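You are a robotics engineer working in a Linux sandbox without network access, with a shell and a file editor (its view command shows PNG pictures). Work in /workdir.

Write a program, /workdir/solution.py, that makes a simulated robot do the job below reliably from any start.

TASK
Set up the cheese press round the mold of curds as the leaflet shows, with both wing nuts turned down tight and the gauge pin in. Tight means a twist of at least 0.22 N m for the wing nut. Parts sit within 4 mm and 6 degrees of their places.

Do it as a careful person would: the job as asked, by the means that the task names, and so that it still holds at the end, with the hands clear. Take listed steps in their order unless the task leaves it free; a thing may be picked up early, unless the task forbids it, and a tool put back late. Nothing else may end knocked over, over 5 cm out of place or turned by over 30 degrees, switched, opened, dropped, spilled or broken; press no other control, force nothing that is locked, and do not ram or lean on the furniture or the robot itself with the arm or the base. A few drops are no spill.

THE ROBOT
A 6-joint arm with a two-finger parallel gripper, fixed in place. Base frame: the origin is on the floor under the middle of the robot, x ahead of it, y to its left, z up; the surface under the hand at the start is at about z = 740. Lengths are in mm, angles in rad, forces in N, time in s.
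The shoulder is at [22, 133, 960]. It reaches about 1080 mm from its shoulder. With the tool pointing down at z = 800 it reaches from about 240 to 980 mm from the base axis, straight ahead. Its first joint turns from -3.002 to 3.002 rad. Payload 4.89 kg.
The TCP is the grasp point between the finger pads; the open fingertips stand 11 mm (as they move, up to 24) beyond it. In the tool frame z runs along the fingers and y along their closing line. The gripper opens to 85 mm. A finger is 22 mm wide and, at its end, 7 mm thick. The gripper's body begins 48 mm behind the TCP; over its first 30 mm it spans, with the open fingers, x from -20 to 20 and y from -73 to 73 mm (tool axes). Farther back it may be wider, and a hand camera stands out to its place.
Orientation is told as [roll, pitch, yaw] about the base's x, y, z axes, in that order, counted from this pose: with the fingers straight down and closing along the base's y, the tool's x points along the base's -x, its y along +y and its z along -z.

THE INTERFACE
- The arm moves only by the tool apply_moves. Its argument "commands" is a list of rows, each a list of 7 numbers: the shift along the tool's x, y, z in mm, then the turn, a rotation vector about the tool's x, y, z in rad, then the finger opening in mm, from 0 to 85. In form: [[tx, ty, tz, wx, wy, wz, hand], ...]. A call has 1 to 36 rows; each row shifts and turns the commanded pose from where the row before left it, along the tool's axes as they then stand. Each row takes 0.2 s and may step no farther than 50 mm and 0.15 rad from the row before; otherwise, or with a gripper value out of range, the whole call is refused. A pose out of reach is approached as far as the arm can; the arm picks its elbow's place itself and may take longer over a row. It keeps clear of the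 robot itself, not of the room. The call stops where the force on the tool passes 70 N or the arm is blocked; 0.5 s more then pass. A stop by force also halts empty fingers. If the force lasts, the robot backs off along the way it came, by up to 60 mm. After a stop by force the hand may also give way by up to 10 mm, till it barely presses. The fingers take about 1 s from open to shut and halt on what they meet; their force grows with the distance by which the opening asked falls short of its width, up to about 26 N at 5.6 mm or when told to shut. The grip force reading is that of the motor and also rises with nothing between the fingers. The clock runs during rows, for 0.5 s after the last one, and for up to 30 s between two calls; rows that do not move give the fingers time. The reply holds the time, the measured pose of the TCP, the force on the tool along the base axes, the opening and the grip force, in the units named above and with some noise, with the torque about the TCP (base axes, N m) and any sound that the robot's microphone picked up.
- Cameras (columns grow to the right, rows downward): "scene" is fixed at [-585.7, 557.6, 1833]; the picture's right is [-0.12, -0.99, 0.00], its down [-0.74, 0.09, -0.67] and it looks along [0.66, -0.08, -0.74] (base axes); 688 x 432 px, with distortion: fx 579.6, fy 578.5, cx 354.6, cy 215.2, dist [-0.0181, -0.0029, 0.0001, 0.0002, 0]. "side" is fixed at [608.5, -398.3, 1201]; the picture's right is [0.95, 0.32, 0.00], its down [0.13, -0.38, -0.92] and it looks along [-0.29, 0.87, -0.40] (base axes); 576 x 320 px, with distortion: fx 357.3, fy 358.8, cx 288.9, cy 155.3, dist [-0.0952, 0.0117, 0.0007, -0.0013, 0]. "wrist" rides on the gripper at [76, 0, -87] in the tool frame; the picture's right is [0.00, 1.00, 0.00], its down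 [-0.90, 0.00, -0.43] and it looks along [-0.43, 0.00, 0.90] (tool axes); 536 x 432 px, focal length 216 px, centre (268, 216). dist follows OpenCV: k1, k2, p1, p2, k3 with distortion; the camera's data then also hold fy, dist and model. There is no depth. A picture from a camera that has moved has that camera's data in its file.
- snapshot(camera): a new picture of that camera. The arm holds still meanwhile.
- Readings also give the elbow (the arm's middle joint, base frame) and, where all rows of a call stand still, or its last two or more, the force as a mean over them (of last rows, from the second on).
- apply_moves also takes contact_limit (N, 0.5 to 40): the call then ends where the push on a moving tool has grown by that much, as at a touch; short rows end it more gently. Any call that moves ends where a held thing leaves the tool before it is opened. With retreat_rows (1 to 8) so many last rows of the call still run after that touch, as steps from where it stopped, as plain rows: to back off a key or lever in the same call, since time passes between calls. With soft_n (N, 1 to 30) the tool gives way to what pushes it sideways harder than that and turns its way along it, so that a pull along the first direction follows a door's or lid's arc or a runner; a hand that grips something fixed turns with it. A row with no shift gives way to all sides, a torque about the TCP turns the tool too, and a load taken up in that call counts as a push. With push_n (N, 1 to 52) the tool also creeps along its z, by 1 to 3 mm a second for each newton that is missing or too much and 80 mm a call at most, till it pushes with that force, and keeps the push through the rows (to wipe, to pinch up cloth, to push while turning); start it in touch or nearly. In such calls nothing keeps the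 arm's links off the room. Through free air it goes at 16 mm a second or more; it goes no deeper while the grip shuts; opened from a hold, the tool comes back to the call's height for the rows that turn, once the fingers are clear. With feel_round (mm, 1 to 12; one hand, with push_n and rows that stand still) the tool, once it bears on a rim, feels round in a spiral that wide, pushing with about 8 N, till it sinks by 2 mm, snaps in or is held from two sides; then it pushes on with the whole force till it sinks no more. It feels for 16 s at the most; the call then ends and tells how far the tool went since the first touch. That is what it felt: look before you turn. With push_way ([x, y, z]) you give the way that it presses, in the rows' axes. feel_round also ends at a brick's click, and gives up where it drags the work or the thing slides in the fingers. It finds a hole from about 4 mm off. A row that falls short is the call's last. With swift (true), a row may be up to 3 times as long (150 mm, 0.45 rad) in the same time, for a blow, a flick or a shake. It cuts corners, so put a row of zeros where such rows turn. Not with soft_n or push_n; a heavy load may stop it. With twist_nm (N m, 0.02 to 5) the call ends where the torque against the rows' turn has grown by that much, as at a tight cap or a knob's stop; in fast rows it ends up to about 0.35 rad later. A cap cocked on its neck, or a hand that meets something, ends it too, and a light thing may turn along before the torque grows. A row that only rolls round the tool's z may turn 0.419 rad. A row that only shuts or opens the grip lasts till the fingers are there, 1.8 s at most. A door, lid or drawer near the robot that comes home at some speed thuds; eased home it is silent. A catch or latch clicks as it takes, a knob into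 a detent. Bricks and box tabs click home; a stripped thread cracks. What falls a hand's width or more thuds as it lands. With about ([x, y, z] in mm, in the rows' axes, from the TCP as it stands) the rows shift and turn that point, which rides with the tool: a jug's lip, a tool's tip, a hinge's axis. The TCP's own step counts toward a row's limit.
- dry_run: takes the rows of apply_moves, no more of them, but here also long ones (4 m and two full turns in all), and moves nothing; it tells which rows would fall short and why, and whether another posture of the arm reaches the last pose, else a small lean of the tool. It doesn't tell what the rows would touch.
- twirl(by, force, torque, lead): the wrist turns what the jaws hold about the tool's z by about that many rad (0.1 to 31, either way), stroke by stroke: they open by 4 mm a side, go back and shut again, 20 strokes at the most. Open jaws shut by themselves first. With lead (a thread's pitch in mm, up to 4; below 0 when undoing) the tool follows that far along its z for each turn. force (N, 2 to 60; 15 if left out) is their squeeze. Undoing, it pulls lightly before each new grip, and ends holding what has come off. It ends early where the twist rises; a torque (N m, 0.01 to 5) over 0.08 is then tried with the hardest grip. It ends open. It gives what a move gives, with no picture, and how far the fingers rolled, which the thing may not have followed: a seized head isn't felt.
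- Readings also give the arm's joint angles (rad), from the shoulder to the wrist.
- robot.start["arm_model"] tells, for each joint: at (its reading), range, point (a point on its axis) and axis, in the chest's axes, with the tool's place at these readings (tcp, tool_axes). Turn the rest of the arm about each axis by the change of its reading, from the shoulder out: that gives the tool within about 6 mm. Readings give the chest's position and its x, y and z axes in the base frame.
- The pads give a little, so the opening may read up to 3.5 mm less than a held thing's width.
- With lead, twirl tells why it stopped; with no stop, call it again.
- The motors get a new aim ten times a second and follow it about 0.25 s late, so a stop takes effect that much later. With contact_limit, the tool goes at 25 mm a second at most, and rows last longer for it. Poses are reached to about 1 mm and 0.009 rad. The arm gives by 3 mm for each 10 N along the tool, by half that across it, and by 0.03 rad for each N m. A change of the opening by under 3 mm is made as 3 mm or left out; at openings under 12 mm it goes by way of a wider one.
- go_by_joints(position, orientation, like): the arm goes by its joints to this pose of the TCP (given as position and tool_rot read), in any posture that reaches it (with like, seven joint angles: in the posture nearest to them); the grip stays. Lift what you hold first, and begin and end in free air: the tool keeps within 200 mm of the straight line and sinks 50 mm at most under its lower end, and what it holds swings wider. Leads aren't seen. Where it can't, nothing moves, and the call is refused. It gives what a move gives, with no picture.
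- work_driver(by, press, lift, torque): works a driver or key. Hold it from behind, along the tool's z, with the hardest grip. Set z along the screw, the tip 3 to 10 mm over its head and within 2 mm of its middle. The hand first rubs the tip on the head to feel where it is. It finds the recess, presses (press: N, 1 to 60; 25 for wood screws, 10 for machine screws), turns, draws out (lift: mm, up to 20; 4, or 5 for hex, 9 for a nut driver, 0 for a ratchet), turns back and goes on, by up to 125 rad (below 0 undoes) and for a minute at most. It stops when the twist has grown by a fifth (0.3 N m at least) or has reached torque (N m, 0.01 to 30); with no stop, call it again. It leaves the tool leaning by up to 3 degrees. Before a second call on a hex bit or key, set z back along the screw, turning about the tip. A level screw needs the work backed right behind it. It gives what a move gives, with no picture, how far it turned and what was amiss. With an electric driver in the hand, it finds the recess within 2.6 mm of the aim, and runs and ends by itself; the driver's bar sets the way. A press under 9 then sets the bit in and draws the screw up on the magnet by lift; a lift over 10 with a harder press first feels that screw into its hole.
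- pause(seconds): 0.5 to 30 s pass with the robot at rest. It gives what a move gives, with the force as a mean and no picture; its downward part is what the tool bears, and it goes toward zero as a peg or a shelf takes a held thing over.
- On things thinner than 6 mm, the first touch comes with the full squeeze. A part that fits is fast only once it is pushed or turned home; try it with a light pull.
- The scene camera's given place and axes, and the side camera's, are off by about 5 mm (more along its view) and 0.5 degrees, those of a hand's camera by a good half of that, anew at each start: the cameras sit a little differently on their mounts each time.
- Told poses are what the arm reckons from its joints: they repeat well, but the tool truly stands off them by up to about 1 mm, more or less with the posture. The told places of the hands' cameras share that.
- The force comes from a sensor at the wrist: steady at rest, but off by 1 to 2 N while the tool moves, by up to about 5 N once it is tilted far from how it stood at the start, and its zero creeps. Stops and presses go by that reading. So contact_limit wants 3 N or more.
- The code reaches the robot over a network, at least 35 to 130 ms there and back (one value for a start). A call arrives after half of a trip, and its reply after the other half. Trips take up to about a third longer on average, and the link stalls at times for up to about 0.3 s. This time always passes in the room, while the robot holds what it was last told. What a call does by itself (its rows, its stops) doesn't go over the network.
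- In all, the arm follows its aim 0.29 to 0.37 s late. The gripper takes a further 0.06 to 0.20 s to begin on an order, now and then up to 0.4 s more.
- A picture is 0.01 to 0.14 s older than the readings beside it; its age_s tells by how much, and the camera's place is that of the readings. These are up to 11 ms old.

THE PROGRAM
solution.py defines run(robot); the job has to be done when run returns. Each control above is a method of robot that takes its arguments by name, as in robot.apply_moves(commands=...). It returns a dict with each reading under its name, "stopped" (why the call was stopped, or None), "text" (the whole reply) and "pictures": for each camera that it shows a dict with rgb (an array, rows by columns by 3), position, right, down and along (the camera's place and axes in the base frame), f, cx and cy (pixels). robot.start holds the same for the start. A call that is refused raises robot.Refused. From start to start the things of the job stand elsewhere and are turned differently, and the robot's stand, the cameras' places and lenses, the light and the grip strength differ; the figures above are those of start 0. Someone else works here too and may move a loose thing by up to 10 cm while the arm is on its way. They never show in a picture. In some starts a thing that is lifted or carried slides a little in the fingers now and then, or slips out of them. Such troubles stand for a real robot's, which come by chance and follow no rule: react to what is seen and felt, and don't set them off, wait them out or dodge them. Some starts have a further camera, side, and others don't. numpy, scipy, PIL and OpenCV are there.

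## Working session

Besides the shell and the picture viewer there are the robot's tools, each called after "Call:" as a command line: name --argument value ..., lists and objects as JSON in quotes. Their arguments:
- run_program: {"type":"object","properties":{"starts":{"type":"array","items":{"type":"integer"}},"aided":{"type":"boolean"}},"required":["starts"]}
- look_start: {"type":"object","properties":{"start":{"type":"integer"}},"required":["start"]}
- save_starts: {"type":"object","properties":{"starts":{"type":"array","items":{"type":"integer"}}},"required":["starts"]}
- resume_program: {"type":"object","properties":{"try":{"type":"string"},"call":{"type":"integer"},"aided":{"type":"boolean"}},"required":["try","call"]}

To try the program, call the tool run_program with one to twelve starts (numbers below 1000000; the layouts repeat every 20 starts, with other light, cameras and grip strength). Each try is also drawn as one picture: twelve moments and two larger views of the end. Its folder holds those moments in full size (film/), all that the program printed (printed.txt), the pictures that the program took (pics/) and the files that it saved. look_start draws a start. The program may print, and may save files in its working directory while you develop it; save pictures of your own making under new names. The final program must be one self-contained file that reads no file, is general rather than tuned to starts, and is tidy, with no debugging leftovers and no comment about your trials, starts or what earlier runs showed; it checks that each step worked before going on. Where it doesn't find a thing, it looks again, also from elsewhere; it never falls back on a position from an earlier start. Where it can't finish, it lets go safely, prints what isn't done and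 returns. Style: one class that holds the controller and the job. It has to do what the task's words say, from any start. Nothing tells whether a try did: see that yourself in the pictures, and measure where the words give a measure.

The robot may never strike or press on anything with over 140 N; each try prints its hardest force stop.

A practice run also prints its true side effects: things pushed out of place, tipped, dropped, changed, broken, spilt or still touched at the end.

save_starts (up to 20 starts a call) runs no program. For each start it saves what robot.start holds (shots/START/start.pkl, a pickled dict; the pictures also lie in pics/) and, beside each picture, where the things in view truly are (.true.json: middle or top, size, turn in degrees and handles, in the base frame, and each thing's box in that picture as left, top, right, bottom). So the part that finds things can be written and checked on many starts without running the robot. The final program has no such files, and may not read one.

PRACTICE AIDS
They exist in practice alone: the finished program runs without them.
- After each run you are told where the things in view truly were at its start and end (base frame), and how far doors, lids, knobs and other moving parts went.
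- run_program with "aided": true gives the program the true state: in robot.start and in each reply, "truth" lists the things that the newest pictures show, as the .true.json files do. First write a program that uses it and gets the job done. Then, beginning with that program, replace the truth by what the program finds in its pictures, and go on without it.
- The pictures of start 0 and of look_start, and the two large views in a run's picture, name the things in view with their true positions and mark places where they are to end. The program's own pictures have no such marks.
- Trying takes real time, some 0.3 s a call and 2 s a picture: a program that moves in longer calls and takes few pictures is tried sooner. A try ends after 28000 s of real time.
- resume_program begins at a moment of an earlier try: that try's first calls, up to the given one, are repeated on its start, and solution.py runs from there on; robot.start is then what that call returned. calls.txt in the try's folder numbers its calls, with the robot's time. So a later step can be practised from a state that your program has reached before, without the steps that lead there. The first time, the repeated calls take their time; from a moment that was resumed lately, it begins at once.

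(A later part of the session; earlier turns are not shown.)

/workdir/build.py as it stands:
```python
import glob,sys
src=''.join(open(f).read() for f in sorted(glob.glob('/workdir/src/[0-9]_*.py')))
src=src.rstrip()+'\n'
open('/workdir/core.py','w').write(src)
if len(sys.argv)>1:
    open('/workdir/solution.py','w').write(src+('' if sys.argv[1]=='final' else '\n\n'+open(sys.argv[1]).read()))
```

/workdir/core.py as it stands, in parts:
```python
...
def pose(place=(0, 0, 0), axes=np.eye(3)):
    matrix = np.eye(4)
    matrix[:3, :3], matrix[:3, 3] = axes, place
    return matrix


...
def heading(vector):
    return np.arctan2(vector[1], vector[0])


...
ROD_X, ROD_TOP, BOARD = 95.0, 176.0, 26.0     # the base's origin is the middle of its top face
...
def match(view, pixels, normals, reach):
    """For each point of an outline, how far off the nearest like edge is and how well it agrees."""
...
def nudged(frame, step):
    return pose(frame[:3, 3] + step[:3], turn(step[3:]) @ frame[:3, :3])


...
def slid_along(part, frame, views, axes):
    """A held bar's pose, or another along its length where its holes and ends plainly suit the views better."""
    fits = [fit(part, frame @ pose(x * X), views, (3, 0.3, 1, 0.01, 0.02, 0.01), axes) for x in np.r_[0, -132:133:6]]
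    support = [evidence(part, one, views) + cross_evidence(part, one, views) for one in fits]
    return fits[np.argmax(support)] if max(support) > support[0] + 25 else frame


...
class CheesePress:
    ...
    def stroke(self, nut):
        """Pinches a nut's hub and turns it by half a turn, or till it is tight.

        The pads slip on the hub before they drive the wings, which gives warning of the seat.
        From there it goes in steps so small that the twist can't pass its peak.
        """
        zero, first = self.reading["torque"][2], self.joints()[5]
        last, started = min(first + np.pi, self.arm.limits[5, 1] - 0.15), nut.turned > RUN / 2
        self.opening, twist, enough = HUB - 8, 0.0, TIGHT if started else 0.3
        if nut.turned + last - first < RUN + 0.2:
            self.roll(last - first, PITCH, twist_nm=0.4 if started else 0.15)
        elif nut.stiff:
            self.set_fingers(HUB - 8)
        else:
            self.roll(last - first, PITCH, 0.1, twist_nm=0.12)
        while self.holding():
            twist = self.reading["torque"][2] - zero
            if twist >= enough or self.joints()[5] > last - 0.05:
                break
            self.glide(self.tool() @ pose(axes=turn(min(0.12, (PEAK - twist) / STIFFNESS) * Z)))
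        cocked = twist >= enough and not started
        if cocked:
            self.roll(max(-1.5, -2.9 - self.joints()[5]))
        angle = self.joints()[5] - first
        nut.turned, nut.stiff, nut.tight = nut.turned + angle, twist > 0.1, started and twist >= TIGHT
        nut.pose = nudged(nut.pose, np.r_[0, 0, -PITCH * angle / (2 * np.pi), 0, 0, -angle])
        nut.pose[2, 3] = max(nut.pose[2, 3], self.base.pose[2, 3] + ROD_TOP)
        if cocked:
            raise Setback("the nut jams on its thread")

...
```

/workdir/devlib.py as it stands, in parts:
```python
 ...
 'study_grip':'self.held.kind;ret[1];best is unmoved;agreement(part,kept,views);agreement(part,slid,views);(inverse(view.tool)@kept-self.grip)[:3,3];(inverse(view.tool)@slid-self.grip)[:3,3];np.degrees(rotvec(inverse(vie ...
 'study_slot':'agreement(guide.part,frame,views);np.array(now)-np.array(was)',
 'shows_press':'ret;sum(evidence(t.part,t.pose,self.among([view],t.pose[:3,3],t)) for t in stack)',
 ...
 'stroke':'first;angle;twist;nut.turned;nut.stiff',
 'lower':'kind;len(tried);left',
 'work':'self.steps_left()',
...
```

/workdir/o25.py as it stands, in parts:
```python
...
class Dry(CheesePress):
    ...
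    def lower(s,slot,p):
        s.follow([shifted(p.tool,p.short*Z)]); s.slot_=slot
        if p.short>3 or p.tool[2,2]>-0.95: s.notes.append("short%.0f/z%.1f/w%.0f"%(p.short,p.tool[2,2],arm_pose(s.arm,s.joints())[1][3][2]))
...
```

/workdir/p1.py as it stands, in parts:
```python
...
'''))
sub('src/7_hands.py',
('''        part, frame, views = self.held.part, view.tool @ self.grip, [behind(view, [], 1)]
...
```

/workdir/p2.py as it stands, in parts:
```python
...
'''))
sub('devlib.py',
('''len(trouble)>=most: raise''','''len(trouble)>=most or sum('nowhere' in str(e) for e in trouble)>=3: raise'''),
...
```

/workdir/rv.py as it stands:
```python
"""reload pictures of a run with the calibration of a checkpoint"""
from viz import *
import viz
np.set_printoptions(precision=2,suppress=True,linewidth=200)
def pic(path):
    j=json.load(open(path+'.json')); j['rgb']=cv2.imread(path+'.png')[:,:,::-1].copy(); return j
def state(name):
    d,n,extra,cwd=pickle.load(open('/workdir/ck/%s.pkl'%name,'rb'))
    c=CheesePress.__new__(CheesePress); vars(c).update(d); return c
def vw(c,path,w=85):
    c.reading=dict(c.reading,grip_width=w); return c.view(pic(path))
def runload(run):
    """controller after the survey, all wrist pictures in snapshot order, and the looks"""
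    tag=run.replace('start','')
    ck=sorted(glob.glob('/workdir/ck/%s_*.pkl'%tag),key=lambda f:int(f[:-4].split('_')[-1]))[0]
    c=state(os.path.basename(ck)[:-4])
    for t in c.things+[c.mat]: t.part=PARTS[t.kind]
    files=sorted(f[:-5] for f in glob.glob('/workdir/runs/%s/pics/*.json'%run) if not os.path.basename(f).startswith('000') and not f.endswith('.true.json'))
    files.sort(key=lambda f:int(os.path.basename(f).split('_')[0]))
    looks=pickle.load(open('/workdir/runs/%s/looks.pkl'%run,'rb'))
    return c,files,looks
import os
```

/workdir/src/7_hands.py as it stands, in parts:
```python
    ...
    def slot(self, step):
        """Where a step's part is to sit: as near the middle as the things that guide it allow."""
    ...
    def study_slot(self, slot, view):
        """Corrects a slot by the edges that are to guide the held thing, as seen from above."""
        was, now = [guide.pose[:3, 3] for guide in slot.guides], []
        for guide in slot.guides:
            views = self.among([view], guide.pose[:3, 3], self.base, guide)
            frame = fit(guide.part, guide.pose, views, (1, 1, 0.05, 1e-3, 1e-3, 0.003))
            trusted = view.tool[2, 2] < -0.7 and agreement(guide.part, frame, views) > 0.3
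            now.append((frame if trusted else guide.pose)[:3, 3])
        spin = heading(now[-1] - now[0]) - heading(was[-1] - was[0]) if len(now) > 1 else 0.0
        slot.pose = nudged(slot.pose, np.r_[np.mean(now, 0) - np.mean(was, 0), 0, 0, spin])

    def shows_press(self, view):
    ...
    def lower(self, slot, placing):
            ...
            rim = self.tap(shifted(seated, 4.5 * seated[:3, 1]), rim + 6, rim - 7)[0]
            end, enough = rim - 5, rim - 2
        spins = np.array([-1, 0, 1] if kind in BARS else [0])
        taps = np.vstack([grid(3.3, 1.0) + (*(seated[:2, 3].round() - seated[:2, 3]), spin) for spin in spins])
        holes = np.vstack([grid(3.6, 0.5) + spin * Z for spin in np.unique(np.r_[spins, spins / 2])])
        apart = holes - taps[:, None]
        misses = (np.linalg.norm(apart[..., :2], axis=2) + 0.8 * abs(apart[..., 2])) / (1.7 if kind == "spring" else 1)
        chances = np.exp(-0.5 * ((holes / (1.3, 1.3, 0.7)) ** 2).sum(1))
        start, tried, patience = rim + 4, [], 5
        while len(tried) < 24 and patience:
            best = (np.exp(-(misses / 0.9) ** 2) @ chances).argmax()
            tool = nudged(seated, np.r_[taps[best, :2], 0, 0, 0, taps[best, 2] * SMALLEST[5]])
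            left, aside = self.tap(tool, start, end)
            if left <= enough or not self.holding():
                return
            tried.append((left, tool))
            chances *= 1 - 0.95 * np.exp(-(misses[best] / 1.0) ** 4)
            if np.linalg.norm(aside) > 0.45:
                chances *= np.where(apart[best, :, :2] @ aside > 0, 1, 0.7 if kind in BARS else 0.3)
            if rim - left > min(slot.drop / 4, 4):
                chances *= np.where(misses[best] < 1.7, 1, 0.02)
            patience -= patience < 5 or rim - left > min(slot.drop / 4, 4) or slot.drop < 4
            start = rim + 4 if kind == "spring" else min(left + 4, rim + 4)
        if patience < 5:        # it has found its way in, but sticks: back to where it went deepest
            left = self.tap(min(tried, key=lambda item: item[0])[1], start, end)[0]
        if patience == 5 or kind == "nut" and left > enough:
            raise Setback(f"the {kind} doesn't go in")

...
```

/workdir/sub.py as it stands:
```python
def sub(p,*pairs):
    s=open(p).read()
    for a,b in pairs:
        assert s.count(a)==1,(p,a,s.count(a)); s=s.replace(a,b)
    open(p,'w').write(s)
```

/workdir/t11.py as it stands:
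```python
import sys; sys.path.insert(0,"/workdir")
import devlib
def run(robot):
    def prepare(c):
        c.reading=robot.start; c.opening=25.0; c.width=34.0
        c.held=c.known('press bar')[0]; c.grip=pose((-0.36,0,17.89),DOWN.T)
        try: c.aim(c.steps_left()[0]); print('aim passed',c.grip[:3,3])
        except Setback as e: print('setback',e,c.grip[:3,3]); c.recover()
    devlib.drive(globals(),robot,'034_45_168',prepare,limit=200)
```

View /workdir/runs/037_start45/film.png

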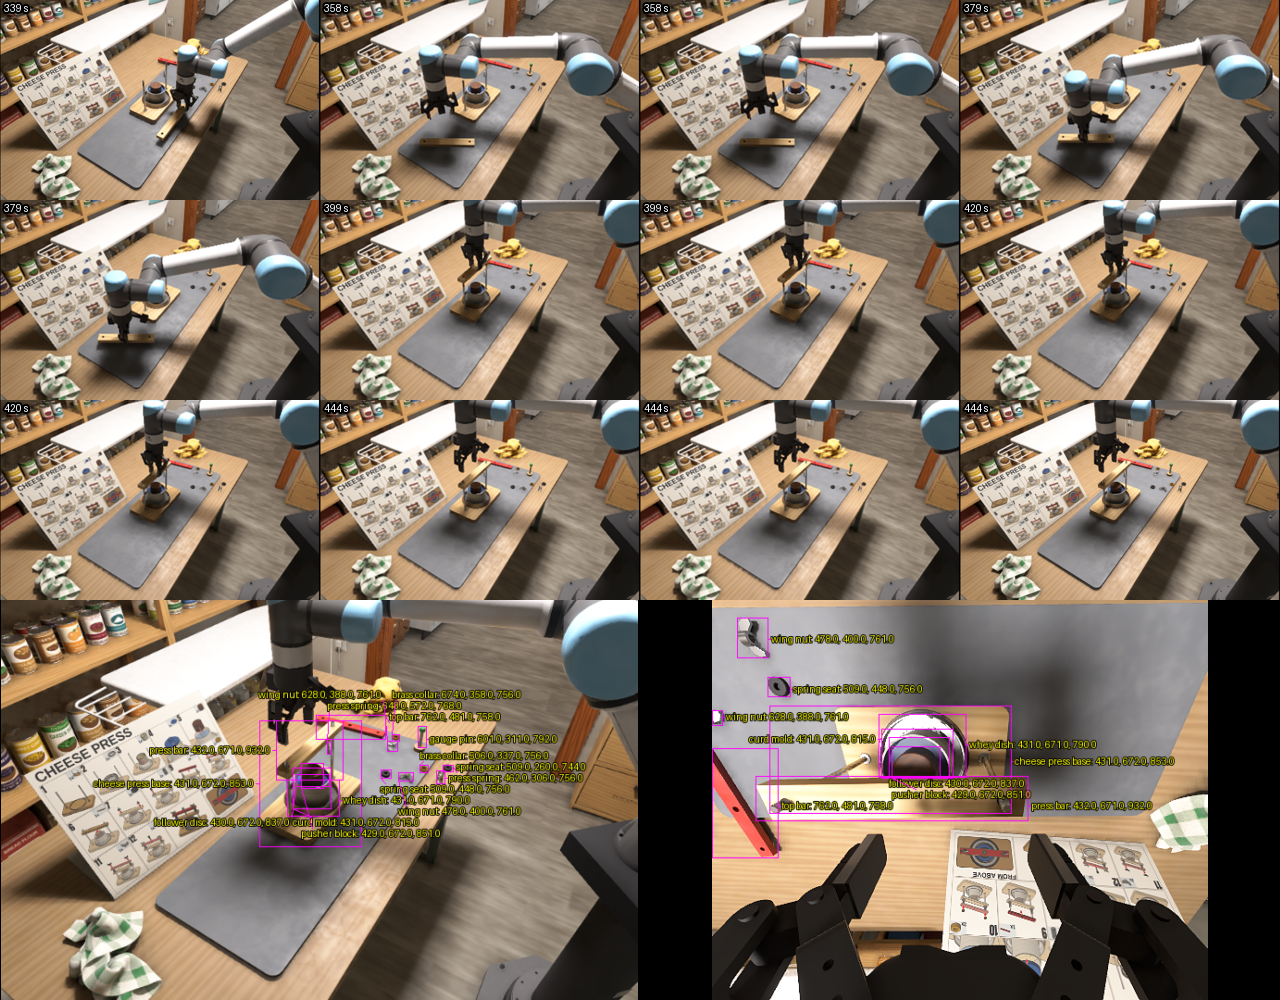

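```bash
cd /workdir && cat > o42.py <<'EOF'
import re,glob,numpy as np,pickle,os
from rv import state,heading
num=r'[-+]?\d+\.?\d*(?:e[-+]?\d+)?'
for f in sorted(glob.glob('runs/02[6-9]*/log.txt')+glob.glob('runs/03[0-47]*/log.txt')):
    run=f.split('/')[1]; tag=run.replace('start','')
    cks=sorted(glob.glob('ck/%s_*.pkl'%(tag if run[:3]!='037' else '034_45')),key=lambda f:int(f[:-4].split('_')[-1]))
    if not cks: continue
    try: c=state(os.path.basename(cks[0])[:-4])
    except Exception as e: continue
    yaw=np.degrees(heading(c.base.pose[:3,0])); L=open(f).read().split('\n')
    for i,l in enumerate(L):
        if re.match(r'#\d+ aim (press|top) bar',l) and 'study_slot' in L[i-1]:
            v=[float(x) for x in re.findall(num,L[i-1].split('study_slot')[1])]
            d=np.array(v[1:7]).reshape(2,3); perp=d@c.base.pose[:3,1]; along=d@c.base.pose[:3,0]
            spin=np.degrees((perp[1]-perp[0])/190)
            taps=[];last=None
            for m in L[i+1:]:
                if m.startswith('  #') and ' r=[' in m:
                    r=[float(x) for x in re.findall(num,m.split(' r=[')[1].split(']')[0])]; M=[float(x) for x in re.findall(num,m.split(' M=[')[1].split(']')[0])]
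                    last=((r[2]-yaw+90)%180-90,M[2])
                if re.match(r'#\d+ tap',m): taps.append('%.1f/%.2f/%s'%(*last,m.split('(')[1].split()[0]))
                if re.match(r'#\d+ lower',m): break
            print(run,l.split()[2],'perp',perp.round(1),'along',along.round(1),'spin %.2f'%spin,' '.join(taps))
EOF
python3 o42.py
```

```text
028_start22 press perp [0.5 0. ] along [ 0.1 -0.2] spin -0.13 -0.3/0.03/2.01 -0.2/0.09/-0.09 89.9/0.05/66.08 89.9/0.02/3.18 0.2/0.00/2.50 -75.1/0.04/-0.51 -75.1/0.04/-0.31 -0.4/0.03/-0.14
028_start22 top perp [0.7 0.2] along [0.2 0. ] spin -0.14 -0.4/0.03/-0.14
028_start24 press perp [0.7 0.4] along [1.4 0.1] spin -0.07 0.2/0.02/-0.13 -74.9/0.00/30.09 -74.9/0.02/27.59 -74.7/0.00/31.09 -75.3/0.00/24.59 -75.2/0.02/3.29 -89.9/0.01/3.59 -45.0/0.02/-1.19 -15.1/0.02/-0.80 -0.2/0.05/-0.16
028_start24 top perp [0.7 0.4] along [0.7 0.1] spin -0.10 -0.2/0.05/-0.16
028_start46 press perp [0.4 0.1] along [1.  0.2] spin -0.09 0.2/0.06/57.14 0.2/0.03/29.14 0.2/0.07/29.04 0.2/0.03/-0.16 29.8/0.03/2.40 75.1/0.01/68.18 75.1/0.00/68.08 74.7/0.01/2.98 -75.2/0.02/-0.81 -89.4/-0.11/-1.72 -0.4/0.02/-0.01
028_start46 top perp [0.7 0. ] along [0.3 0. ] spin -0.21 -0.4/0.02/-0.01
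028_start57 press perp [0.6 0.3] along [0.5 0.2] spin -0.09 -0.2/0.01/-0.22 45.3/0.00/67.90 44.4/0.01/3.00 -74.0/0.22/65.08 -74.1/0.14/64.78 -74.0/0.18/34.98 -74.3/0.17/14.98 -75.0/0.01/-0.57 -27.0/0.27/7.36 -24.6/0.16/17.36 34.0/0.27/4.86 -34.9/0.20/14.36 -21.8/0.15/16.86 -54.8/0.19/16.26 -52.8/0.19/12.56 0.2/0.01/0.07 -89.9/0.01/-0.59
028_start57 top perp [ 0.2 -0.3] along [-0.1 -0.1] spin -0.17 0.2/0.01/0.07 -89.9/0.01/-0.59
029_start23 press perp [-0.2 -0.3] along [0.7 0.2] spin -0.02 -0.0/-0.01/53.65 -0.0/0.03/53.75 -0.0/0.01/53.65 -0.0/0.02/-0.45 -89.9/0.02/66.38 -89.9/0.02/1.28 74.8/0.01/2.40 -75.2/0.02/-0.91
029_start42 press perp [0.2 1.8] along [0.2 0.1] spin 0.48 0.6/0.05/83.48 0.6/0.02/83.78 0.6/0.03/83.78 0.6/0.01/53.08 0.6/-0.01/51.18 0.4/0.00/48.68 0.2/0.04/46.38 0.7/-0.12/49.68 -0.0/-0.05/51.08 89.9/0.01/12.79 89.9/0.01/1.19 -89.9/0.01/67.08 -89.9/0.00/1.28 -74.9/0.02/-0.48 -14.7/-0.08/41.72 -14.9/-0.13/42.12 -14.6/-0.12/45.52 -14.7/-0.13/49.72 -14.8/-0.08/42.62 -14.5/-0.10/41.62 -45.2/0.01/0.04 -0.4/0.08/-0.44 -89.9/0.02/2.40 -89.9/0.02/2.21 -8.3/0.20/4.18 -12.2/0.19/1.41 60.8/0.29/3.56 60.6/0.36/3.14 74.4/0.23/0.74
029_start42 top perp [-0.1 -0.3] along [ 0.7 -0.1] spin -0.05 -0.4/0.08/-0.44 -89.9/0.02/2.40 -89.9/0.02/2.21 -8.3/0.20/4.18 -12.2/0.19/1.41 60.8/0.29/3.56 60.6/0.36/3.14 74.4/0.23/0.74
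029_start66 press perp [ 0.9 -0.9] along [0.6 0.1] spin -0.55 -0.8/-0.01/81.27 -0.7/0.01/81.07 -0.8/-0.01/81.67 -0.5/0.02/82.37 -0.5/0.04/82.37 -0.1/0.00/82.27 -1.0/-0.01/80.77 -0.6/-0.03/82.27 -0.5/0.02/80.77 -0.5/0.00/82.37 -0.5/0.00/82.47 -0.5/0.02/82.37 -0.5/0.01/82.27 -0.6/-0.01/82.47 -0.1/0.02/82.37 -1.0/0.01/81.17 -0.2/-0.03/82.27 -1.3/-0.05/82.27 -0.7/0.00/81.97 -0.8/0.00/82.17 -0.8/0.00/82.27 -1.0/-0.08/81.87 0.2/0.02/82.07 -0.5/0.00/82.17 -0.4/-0.01/83.59 -0.4/0.00/53.49 -0.3/0.07/53.39 -0.3/0.00/56.39 -0.4/0.24/60.49 -0.5/-0.06/64.79 -0.5/-0.01/35.49 44.7/0.01/37.38 45.2/0.00/0.98 74.9/0.02/33.89 74.9/0.00/34.29 74.9/0.00/34.59 74.9/0.01/34.69 74.9/0.00/34.59 74.9/0.01/33.99 75.1/0.01/0.01 -56.0/-0.60/28.81 36.6/-0.60/29.61 46.1/-0.61/33.71 10.8/-0.55/28.81 45.7/-0.62/28.71 -36.1/-0.57/30.41
029_start66 press perp [ 0.5 -0.9] along [ 0.1 -0.1] spin -0.42 -0.4/-0.01/83.59 -0.4/0.00/53.49 -0.3/0.07/53.39 -0.3/0.00/56.39 -0.4/0.24/60.49 -0.5/-0.06/64.79 -0.5/-0.01/35.49 44.7/0.01/37.38 45.2/0.00/0.98 74.9/0.02/33.89 74.9/0.00/34.29 74.9/0.00/34.59 74.9/0.01/34.69 74.9/0.00/34.59 74.9/0.01/33.99 75.1/0.01/0.01 -56.0/-0.60/28.81 36.6/-0.60/29.61 46.1/-0.61/33.71 10.8/-0.55/28.81 45.7/-0.62/28.71 -36.1/-0.57/30.41
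029_start77 press perp [ 0.2 -0.7] along [ 0.3 -0.2] spin -0.26 -0.5/-0.01/46.28 -0.2/0.16/46.38 -0.6/0.01/48.08 -0.5/0.06/46.58 -0.3/0.07/35.88 -0.3/0.07/35.58 -0.2/0.01/2.09 -74.6/0.01/65.43 -74.6/0.07/18.23 -75.1/0.00/-1.10 62.9/-0.03/8.75 -67.4/0.01/20.05 -87.8/-0.07/19.15 79.9/0.03/19.45 78.0/0.15/15.05 -87.2/0.05/8.75 0.0/0.00/-0.30 -89.9/0.01/2.01 -89.8/0.01/2.80 89.7/0.02/5.08 89.7/0.01/2.69 -6.0/0.01/2.73 -1.0/0.11/0.29
029_start77 top perp [0.4 0. ] along [0.3 0. ] spin -0.11 0.0/0.00/-0.30 -89.9/0.01/2.01 -89.8/0.01/2.80 89.7/0.02/5.08 89.7/0.01/2.69 -6.0/0.01/2.73 -1.0/0.11/0.29
030_start34 press perp [-0.1 -0.5] along [-0.2  0.5] spin -0.14 -0.4/-0.01/82.95 -0.4/0.01/2.45
030_start47 press perp [ 0.8 -0.3] along [ 0.8 -0.5] spin -0.33 -0.1/0.02/-0.25
030_start47 top perp [-0.2  0. ] along [-0.5  0. ] spin 0.06 0.2/-0.01/-0.06
030_start48 press perp [-0.1 -0.4] along [ 0.  -0.3] spin -0.09 -0.1/0.00/53.69 -0.1/0.02/57.09 0.0/-0.04/59.79 0.0/0.01/63.49 -0.2/0.00/67.99 -0.1/0.00/37.19
030_start48 top perp [0.1 0. ] along [0.3 0. ] spin -0.03 0.0/0.01/0.21
030_start58 press perp [-0.1 -0.3] along [ 0.4 -0.2] spin -0.08 -0.0/0.00/0.02
030_start58 top perp [-0.4  0. ] along [0.3 0. ] spin 0.12 -0.0/0.02/-0.39
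031_start32 press perp [ 0.5 -0.1] along [1.3 0.5] spin -0.17 -0.2/0.09/83.27 -0.0/0.04/-0.03
031_start32 top perp [0. 0.] along [ 1.3 -0. ] spin -0.01 -0.0/0.04/-0.21
031_start39 press perp [0.6 0. ] along [-0.3 -0.5] spin -0.16 -0.4/-0.02/53.77 -0.3/0.01/-0.03
031_start39 top perp [0.7 0. ] along [-0.1  0. ] spin -0.22 -0.4/-0.02/-0.05
031_start41 press perp [-0.1 -0.5] along [0.2 0.3] spin -0.13 -0.1/0.03/46.87
031_start41 press perp [ 0.4 -0.3] along [1.2 0.6] spin -0.20 -0.3/0.06/52.80 -0.2/0.06/55.90 -0.4/0.03/59.30 -0.2/0.01/62.40 -0.3/0.05/65.00 -0.4/0.03/68.30
031_start41 top perp [0.1 0. ] along [0.7 0. ] spin -0.02 0.0/0.02/-0.30
031_start78 press perp [-0.  -0.6] along [0.7 0.5] spin -0.17 0.2/-0.01/0.13
031_start78 top perp [-0.4  0. ] along [-0.  0.] spin 0.13 -0.2/-0.01/-0.50
032_start43 press perp [-0.4 -1. ] along [ 0.1 -0.8] spin -0.17 -0.3/0.01/48.20 -0.2/0.03/52.10 -0.5/0.03/53.10 -0.3/0.04/48.00 -0.5/-0.01/0.30
032_start43 top perp [0.1 0. ] along [0. 0.] spin -0.02 -0.1/0.02/-0.14
032_start54 press perp [-0.3 -0.6] along [0.1 0.1] spin -0.08 -0.1/0.00/0.06
032_start54 top perp [-0.3 -1. ] along [ 0.3 -0.2] spin -0.19 -0.2/0.04/-0.24
032_start60 press perp [ 0.1 -0.4] along [1.  0.3] spin -0.15 -0.0/0.00/4.10 -0.0/0.00/6.90 -0.1/0.03/10.00 -0.3/-0.05/13.20 -0.3/0.01/16.30 -0.4/-0.03/17.30
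032_start60 top perp [0.4 0. ] along [1.3 0. ] spin -0.13 -0.1/-0.01/0.22
032_start86 press perp [ 0.1 -0.4] along [0.8 0. ] spin -0.15 0.0/0.00/52.35 -0.1/0.00/54.45 -0.1/0.00/-0.15
032_start86 top perp [-0.1  0.2] along [0.2 0. ] spin 0.09 0.2/0.00/-0.13
033_start33 press perp [ 0.  -0.6] along [ 0.4 -0.3] spin -0.20 -0.3/0.09/53.75 -0.3/0.02/-0.15
033_start33 top perp [-0.2  0. ] along [-0.  0.] spin 0.06 -0.1/0.05/27.49 -0.1/0.00/-0.41
033_start52 press perp [1.4 0.2] along [ 0.3 -0.2] spin -0.36 -0.5/0.00/48.57 -0.3/0.01/1.47
033_start52 top perp [0.1 0. ] along [0.7 0. ] spin -0.04 0.2/-0.01/0.06
033_start62 press perp [0.6 1.9] along [-0.1  0.1] spin 0.40 0.7/0.01/79.17 0.7/-0.04/58.67 0.4/0.00/29.77 0.5/0.01/0.27
033_start62 top perp [ 0.5 -0.3] along [-0.2 -0. ] spin -0.24 -0.2/-0.11/26.97 -0.0/0.01/-0.43
033_start97 press perp [ 0.4 -0. ] along [ 1.  -0.1] spin -0.12 -0.1/0.06/-1.06
033_start97 top perp [-0.2 -0.2] along [ 1. -0.] spin 0.01 0.0/0.02/-0.06
034_start45 press perp [-0.   0.1] along [0.7 0.2] spin 0.03 -0.3/-0.01/65.26 -0.3/0.00/62.76 -0.3/0.01/60.96 -0.3/-0.01/54.76 -0.3/-0.01/51.96 -0.3/0.00/10.36
034_start50 press perp [ 0.3 -0.3] along [ 0.9 -0.3] spin -0.18 -0.2/0.01/-0.34
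034_start50 top perp [0.4 0. ] along [ 0.4 -0.2] spin -0.09 0.2/-0.02/0.00
034_start64 press perp [-0.6 -1.2] along [ 0.5 -0. ] spin -0.19 0.1/0.02/0.02
034_start64 top perp [-0.2  0. ] along [ 0.6 -0. ] spin 0.06 0.2/0.02/0.04
034_start69 press perp [ 0.  -0.5] along [0.1 0.3] spin -0.16 -0.1/0.05/0.14
034_start69 top perp [0.4 0. ] along [-0.1  0. ] spin -0.12 -0.2/0.03/0.22
037_start45 press perp [-1.5  0.1] along [ 0.  -0.2] spin 0.46 0.8/0.02/83.94 1.0/0.04/83.24 0.5/0.01/83.84 0.7/-0.14/67.84 0.8/-0.12/53.74 0.6/-0.14/52.74 0.9/-0.04/53.54 1.6/-0.76/53.64 1.0/-0.27/53.54
```

```bash
cd /workdir && cat > /tmp/e.py <<'EOF'
import sys; sys.path.insert(0,'/workdir')
from sub import sub
sub('src/7_hands.py',
('''        was, now = [guide.pose[:3, 3] for guide in slot.guides], []
        for guide in slot.guides:''','''        offs = []
        for guide in slot.guides:'''),
('''            now.append((frame if trusted else guide.pose)[:3, 3])
        spin = heading(now[-1] - now[0]) - heading(was[-1] - was[0]) if len(now) > 1 else 0.0
        slot.pose = nudged(slot.pose, np.r_[np.mean(now, 0) - np.mean(was, 0), 0, 0, spin])
''','''            offs.append((frame - guide.pose)[:3, 3] * trusted)
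        spin = (offs[-1] - offs[0]) @ self.base.pose[:3, 1] / (2 * ROD_X)
        if abs(spin) > 0.006:       # the base's turn is known better than that, so one rod is misread
            offs, spin = [min(offs, key=np.linalg.norm)], 0.0
        slot.pose = nudged(slot.pose, np.r_[np.mean(offs, axis=0), 0, 0, spin])
'''),
('''        start, tried, patience = rim + 4, [], 5
''','''        start, tried, patience, zero = rim + 4, [], 5, self.reading["torque"][2]
'''),
('''            if rim - left > min(slot.drop / 4, 4):
                chances *=''','''            twist = self.reading["torque"][2] - zero
            if abs(twist) > 0.1:
                chances *= np.where(apart[best, :, 2] * twist > 0, 1, 0.3)
            if rim - left > min(slot.drop / 4, 4):
                chances *='''))
sub('devlib.py',("np.array(now)-np.array(was)","np.array(offs);np.degrees(spin)"),("'lower':'kind;len(tried);left'","'lower':'kind;len(tried);left;taps[best]'"))
EOF
python3 /tmp/e.py && sed -i 's/limit=200/limit=330/' t11.py && python3 build.py t11.py
```

```text
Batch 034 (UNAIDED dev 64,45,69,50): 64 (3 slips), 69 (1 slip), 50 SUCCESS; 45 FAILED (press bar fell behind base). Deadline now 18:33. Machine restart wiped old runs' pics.
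```

Call:
resume_program --try "034_start45" --call 182

```text
start 45: the program ran to its end; ended at 561 s after 119 calls; force stops 0; side effects: none; picture: runs/038_start45/film.png
truly, at the start (base frame, mm): cheese press base middle [431.0, 672.0, 853.0], turned -45.0 degrees; whey dish middle [301.0, 866.0, 763.0], turned -45.0 degrees; curd mold middle [159.0, 909.0, 784.0], turned -45.0 degrees; follower disc middle [127.0, 668.0, 762.0], turned 46.0 degrees; pusher block middle [58.0, 850.0, 771.0], turned 25.0 degrees; press bar middle [325.0, 566.0, 760.0], turned -45.0 degrees; top bar middle [762.0, 481.0, 758.0], turned -129.0 degrees; spring seat middle [509.0, 260.0, 744.0], turned 132.0 degrees; press spring middle [648.0, 572.0, 768.0], turned 84.0 degrees; brass collar middle [506.0, 337.0, 756.0], turned 158.0 degrees; spring seat middle [509.0, 448.0, 756.0], turned -39.0 degrees; press spring middle [462.0, 306.0, 756.0], turned -52.0 degrees; brass collar middle [674.0, 359.0, 756.0], turned -24.0 degrees; gauge pin middle [601.0, 311.0, 792.0], turned -45.0 degrees; wing nut middle [477.0, 399.0, 760.0], turned -133.0 degrees; wing nut middle [629.0, 387.0, 760.0], turned -45.0 degrees
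truly, at the end (base frame, mm): cheese press base middle [431.0, 672.0, 853.0], turned -45.0 degrees; whey dish middle [431.0, 671.0, 790.0], turned -51.0 degrees; curd mold middle [431.0, 672.0, 815.0], turned -101.0 degrees; follower disc middle [430.0, 672.0, 837.0], turned 54.0 degrees; pusher block middle [430.0, 672.0, 851.0], turned 12.0 degrees; press bar middle [432.0, 671.0, 878.0], turned -45.0 degrees; top bar middle [762.0, 481.0, 758.0], turned -129.0 degrees; spring seat middle [499.0, 604.0, 890.0], turned 180.0 degrees; press spring middle [648.0, 572.0, 768.0], turned 84.0 degrees; brass collar middle [506.0, 337.0, 756.0], turned 158.0 degrees; spring seat middle [364.0, 739.0, 890.0], turned -27.0 degrees; press spring middle [498.0, 604.0, 910.0], turned 3.0 degrees; brass collar middle [674.0, 359.0, 756.0], turned -24.0 degrees; gauge pin middle [601.0, 311.0, 792.0], turned -45.0 degrees; wing nut middle [478.0, 400.0, 761.0], turned -133.0 degrees; wing nut middle [628.0, 388.0, 761.0], turned -45.0 degrees
setback the press bar can't be brought to its place [-91.55   0.51  18.41]
CUT OFF at spring
real 377 s, cpu 16 s, setbacks []
```

```bash
cd /workdir && grep -v "^  #" runs/038_start45/log.txt | cut -c1-170 | sed -n 1,22p; cat tdev.py
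python3 build.py; (time python3 o25.py 5 11 15 16) 2>&1 | tail -12
```

```text
#170 study_grip press bar True False 0.37 0.38 [1.2  0.14 0.03] [-7.03  0.1   1.45] [ 0.04 -0.61 -0.26]
#170 aim FAILED[the press bar can't be brought to its place] press bar 9 [ 0.   -0.01 -1.  ]
#176 lay_aside press bar [206.01 845.52 752.11] True
#176 recover ?
#182 find press bar 0.87 388.78 [206.68 843.83 760.11] axis 1.00 - True
#188 reach 3.63 2.00 False [0.33 0.39 0.37]
#190 pick press bar z [-0. -0. -1.] seen 0.86 w 34 34.00 grip [ 0.38  0.   18.  ]
#190 take press bar 0 0.15
#192 study_grip press bar False False 0.70 0.78 [0.44 0.04 0.08] [0.68 0.03 1.37] [ 0.03 -0.25  0.2 ]
#192 shows_press True 625.80
#192 study_slot 0.75 [[ 0.9  -0.04 -0.  ] [-0.02  0.19 -0.  ]] -0.15
#192 aim press bar 0 [ 0.01 -0.01 -1.  ]
#195 tap [430. 673.] 88 -1.50 (54.31 [0.12 0.06])
#200 tap [430. 672.] 58.31 -1.50 (0.01 [ 0.69 -0.11])
#200 lower press bar 1 0.01 [ 0.4  -0.59  0.  ]
#206 check press bar 0.86 0.76 [ 0.48 -0.83 -0.86] [  1.19   0.12 100.  ] -
#206 advance press bar 412.30 145.67 4.46
#212 find seat 0.76 78.56 [508.57 260.02 744.12] axis 1.00 - True
#219 reach 1.78 0.60 True [-0.62  0.07 -1.16]
#221 pick seat z [-0. -0. -1.] seen 0.65 w 25.60 25.20 grip [-0.63  0.   19.88]
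#221 take seat 0 0.30
#223 study_grip seat False False 0.69 0.70 [0.33 0.01 0.01] [0.24 0.   0.11] [-0.03  0.96  0.  ]
import sys; sys.path.insert(0,"/workdir")
import devlib
def run(robot):
    devlib.drive(globals(),robot,limit=9500,most=9)
5 32s 1331 top bar: cost0.6/w28 | collar: cost1.0/w22 | nut: cost1.2/w42 short0/z-0.0/w864 | nut: cost1.7/w42 short0/z0.0/w864
11 26s 1277 top bar: cost0.9/w28 | collar: cost0.8/w22 | nut: cost1.2/w42 short0/z-0.0/w864 | nut: cost1.2/w42 short0/z0.0/w864
15 23s 1294 nut: cost1.6/w42 short0/z-0.0/w864 | nut: ASIDE cost1.1/w42 short0/z-0.0/w864
16 28s 1359 press bar: cost0.7/w34 | nut: cost2.7/w42 short0/z0.0/w857 | nut: ASIDE cost1.1/w42 short0/z-0.0/w864

real	1m48.938s
user	1m46.448s
sys	0m1.617s
```

```bash
cd /workdir && sed -i 's/most=9/most=14/' tdev.py && python3 build.py tdev.py && tail -5 solution.py; df -h /workdir | tail -1
```

```text
import sys; sys.path.insert(0,"/workdir")
import devlib
def run(robot):
    devlib.drive(globals(),robot,limit=9500,most=14)
/dev/vda        252G  2.3G   79G   3% /
```

Call:
run_program --starts '[111,115,116,105]'

```text
start 111: the program ran to its end; ended at 1154 s after 601 calls; force stops 0; side effects: none; picture: runs/039_start111/film.png
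truly, at the start (base frame, mm): cheese press base middle [502.0, 672.0, 853.0], turned -45.0 degrees; whey dish middle [371.0, 866.0, 763.0], turned -45.0 degrees; curd mold middle [230.0, 909.0, 784.0], turned -45.0 degrees; follower disc middle [258.0, 760.0, 766.0], turned -45.0 degrees; pusher block middle [154.0, 720.0, 766.0], turned -11.0 degrees; press bar middle [365.0, 587.0, 760.0], turned -69.0 degrees; top bar middle [767.0, 527.0, 758.0], turned -45.0 degrees; spring seat middle [640.0, 360.0, 756.0], turned 24.0 degrees; press spring middle [768.0, 460.0, 768.0], turned -58.0 degrees; brass collar middle [697.0, 274.0, 756.0], turned 17.0 degrees; spring seat middle [732.0, 411.0, 756.0], turned -106.0 degrees; press spring middle [460.0, 363.0, 756.0], turned 115.0 degrees; brass collar middle [573.0, 326.0, 756.0], turned 34.0 degrees; gauge pin middle [672.0, 311.0, 792.0], turned -45.0 degrees; wing nut middle [659.0, 514.0, 760.0], turned -121.0 degrees; wing nut middle [549.0, 460.0, 760.0], turned 132.0 degrees
truly, at the end (base frame, mm): cheese press base middle [502.0, 672.0, 853.0], turned -45.0 degrees; whey dish middle [502.0, 673.0, 790.0], turned -81.0 degrees; curd mold middle [502.0, 674.0, 815.0], turned -89.0 degrees; follower disc middle [501.0, 673.0, 837.0], turned -46.0 degrees; pusher block middle [500.0, 673.0, 850.0], turned 3.0 degrees; press bar middle [502.0, 672.0, 877.0], turned -45.0 degrees; top bar middle [502.0, 673.0, 931.0], turned -45.0 degrees; spring seat middle [435.0, 740.0, 889.0], turned 15.0 degrees; press spring middle [568.0, 606.0, 909.0], turned -47.0 degrees; brass collar middle [569.0, 606.0, 941.0], turned 69.0 degrees; spring seat middle [569.0, 605.0, 889.0], turned -87.0 degrees; press spring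 middle [434.0, 740.0, 909.0], turned 78.0 degrees; brass collar middle [435.0, 740.0, 941.0], turned 121.0 degrees; gauge pin middle [503.0, 673.0, 925.0], turned 14.0 degrees; wing nut middle [569.0, 605.0, 955.0], turned 132.0 degrees; wing nut middle [435.0, 739.0, 955.0], turned 115.0 degrees
real 3132 s, cpu 105 s, setbacks []

start 115: the program ran to its end; ended at 1157 s after 609 calls; force stops 0; side effects: none; picture: runs/039_start115/film.png
truly, at the start (base frame, mm): cheese press base middle [361.0, 601.0, 853.0], turned -45.0 degrees; whey dish middle [230.0, 796.0, 763.0], turned -45.0 degrees; curd mold middle [88.0, 838.0, 784.0], turned -45.0 degrees; follower disc middle [54.0, 614.0, 764.0], turned -45.0 degrees; pusher block middle [13.0, 722.0, 771.0], turned 172.0 degrees; press bar middle [238.0, 510.0, 760.0], turned -63.0 degrees; top bar middle [626.0, 456.0, 758.0], turned -45.0 degrees; spring seat middle [590.0, 331.0, 756.0], turned 38.0 degrees; press spring middle [639.0, 297.0, 768.0], turned -73.0 degrees; brass collar middle [467.0, 176.0, 744.0], turned 32.0 degrees; spring seat middle [544.0, 391.0, 756.0], turned -115.0 degrees; press spring middle [447.0, 215.0, 756.0], turned 104.0 degrees; brass collar middle [576.0, 200.0, 744.0], turned 90.0 degrees; gauge pin middle [530.0, 241.0, 792.0], turned -45.0 degrees; wing nut middle [505.0, 279.0, 760.0], turned -101.0 degrees; wing nut middle [422.0, 279.0, 760.0], turned -71.0 degrees
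truly, at the end (base frame, mm): cheese press base middle [360.0, 601.0, 853.0], turned -45.0 degrees; whey dish middle [360.0, 601.0, 790.0], turned -69.0 degrees; curd mold middle [361.0, 602.0, 815.0], turned -61.0 degrees; follower disc middle [360.0, 602.0, 837.0], turned -94.0 degrees; pusher block middle [360.0, 602.0, 850.0], turned 155.0 degrees; press bar middle [360.0, 601.0, 877.0], turned -45.0 degrees; top bar middle [361.0, 602.0, 931.0], turned -45.0 degrees; spring seat middle [427.0, 534.0, 889.0], turned 61.0 degrees; press spring middle [428.0, 534.0, 909.0], turned -70.0 degrees; brass collar middle [293.0, 669.0, 941.0], turned 29.0 degrees; spring seat middle [293.0, 668.0, 889.0], turned -90.0 degrees; press spring middle [292.0, 668.0, 909.0], turned 119.0 degrees; brass collar middle [428.0, 534.0, 941.0], turned 90.0 degrees; gauge pin middle [361.0, 602.0, 925.0], turned -45.0 degrees; wing nut middle [427.0, 534.0, 955.0], turned 132.0 degrees; wing nut middle [293.0, 668.0, 955.0], turned 153.0 degrees
real 3248 s, cpu 85 s, setbacks []

start 116: the program ran to its end; ended at 1350 s after 745 calls; force stops 0; side effects: none; picture: runs/039_start116/film.png
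truly, at the start (base frame, mm): cheese press base middle [537.0, 495.0, 853.0], turned -45.0 degrees; whey dish middle [406.0, 690.0, 763.0], turned -45.0 degrees; curd mold middle [265.0, 732.0, 784.0], turned -45.0 degrees; follower disc middle [223.0, 552.0, 766.0], turned -115.0 degrees; pusher block middle [128.0, 696.0, 768.0], turned 44.0 degrees; press bar middle [444.0, 348.0, 760.0], turned 103.0 degrees; top bar middle [802.0, 350.0, 758.0], turned -45.0 degrees; spring seat middle [776.0, 221.0, 756.0], turned 146.0 degrees; press spring middle [687.0, 365.0, 768.0], turned -64.0 degrees; brass collar middle [624.0, 251.0, 756.0], turned -172.0 degrees; spring seat middle [820.0, 242.0, 756.0], turned -35.0 degrees; press spring middle [664.0, 333.0, 768.0], turned 77.0 degrees; brass collar middle [612.0, 101.0, 744.0], turned 163.0 degrees; gauge pin middle [707.0, 134.0, 792.0], turned -45.0 degrees; wing nut middle [832.0, 159.0, 749.0], turned -164.0 degrees; wing nut middle [567.0, 142.0, 749.0], turned -79.0 degrees
truly, at the end (base frame, mm): cheese press base middle [537.0, 494.0, 853.0], turned -45.0 degrees; whey dish middle [537.0, 493.0, 790.0], turned -111.0 degrees; curd mold middle [537.0, 494.0, 815.0], turned -94.0 degrees; follower disc middle [537.0, 494.0, 837.0], turned -117.0 degrees; pusher block middle [536.0, 494.0, 850.0], turned -49.0 degrees; press bar middle [537.0, 494.0, 877.0], turned 135.0 degrees; top bar middle [536.0, 494.0, 931.0], turned -45.0 degrees; spring seat middle [470.0, 561.0, 889.0], turned -160.0 degrees; press spring middle [470.0, 560.0, 909.0], turned -43.0 degrees; brass collar middle [470.0, 561.0, 941.0], turned -154.0 degrees; spring seat middle [604.0, 427.0, 889.0], turned -30.0 degrees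; press spring middle [603.0, 426.0, 909.0], turned 90.0 degrees; brass collar middle [604.0, 427.0, 941.0], turned 164.0 degrees; gauge pin middle [535.0, 494.0, 925.0], turned -41.0 degrees; wing nut middle [604.0, 427.0, 955.0], turned 128.0 degrees; wing nut middle [470.0, 562.0, 955.0], turned -32.0 degrees
real 4080 s, cpu 102 s, setbacks ["the nut doesn't go in", "the nut doesn't come along"]

start 105: the program ran to its end; ended at 1130 s after 589 calls; force stops 0; side effects: none; picture: runs/039_start105/film.png
truly, at the start (base frame, mm): cheese press base middle [431.0, 672.0, 853.0], turned -45.0 degrees; whey dish middle [300.0, 866.0, 763.0], turned -45.0 degrees; curd mold middle [159.0, 909.0, 784.0], turned -45.0 degrees; follower disc middle [127.0, 668.0, 762.0], turned 46.0 degrees; pusher block middle [58.0, 850.0, 771.0], turned 26.0 degrees; press bar middle [325.0, 566.0, 760.0], turned -45.0 degrees; top bar middle [762.0, 481.0, 758.0], turned -129.0 degrees; spring seat middle [509.0, 260.0, 744.0], turned 132.0 degrees; press spring middle [648.0, 572.0, 768.0], turned 84.0 degrees; brass collar middle [506.0, 337.0, 756.0], turned 158.0 degrees; spring seat middle [509.0, 448.0, 756.0], turned -39.0 degrees; press spring middle [462.0, 306.0, 756.0], turned -52.0 degrees; brass collar middle [674.0, 359.0, 756.0], turned -24.0 degrees; gauge pin middle [601.0, 311.0, 792.0], turned -45.0 degrees; wing nut middle [477.0, 399.0, 760.0], turned -133.0 degrees; wing nut middle [629.0, 387.0, 760.0], turned -45.0 degrees
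truly, at the end (base frame, mm): cheese press base middle [431.0, 672.0, 853.0], turned -45.0 degrees; whey dish middle [431.0, 671.0, 790.0], turned -49.0 degrees; curd mold middle [431.0, 672.0, 815.0], turned -102.0 degrees; follower disc middle [431.0, 672.0, 837.0], turned 39.0 degrees; pusher block middle [431.0, 673.0, 850.0], turned -3.0 degrees; press bar middle [431.0, 672.0, 877.0], turned -45.0 degrees; top bar middle [432.0, 671.0, 931.0], turned -45.0 degrees; spring seat middle [498.0, 604.0, 889.0], turned 179.0 degrees; press spring middle [363.0, 740.0, 909.0], turned 106.0 degrees; brass collar middle [363.0, 739.0, 941.0], turned 133.0 degrees; spring seat middle [364.0, 739.0, 889.0], turned -38.0 degrees; press spring middle [498.0, 606.0, 909.0], turned -19.0 degrees; brass collar middle [499.0, 605.0, 941.0], turned 5.0 degrees; gauge pin middle [432.0, 672.0, 925.0], turned -19.0 degrees; wing nut middle [364.0, 739.0, 955.0], turned 150.0 degrees; wing nut middle [498.0, 604.0, 955.0], turned 130.0 degrees
real 2994 s, cpu 94 s, setbacks []
```

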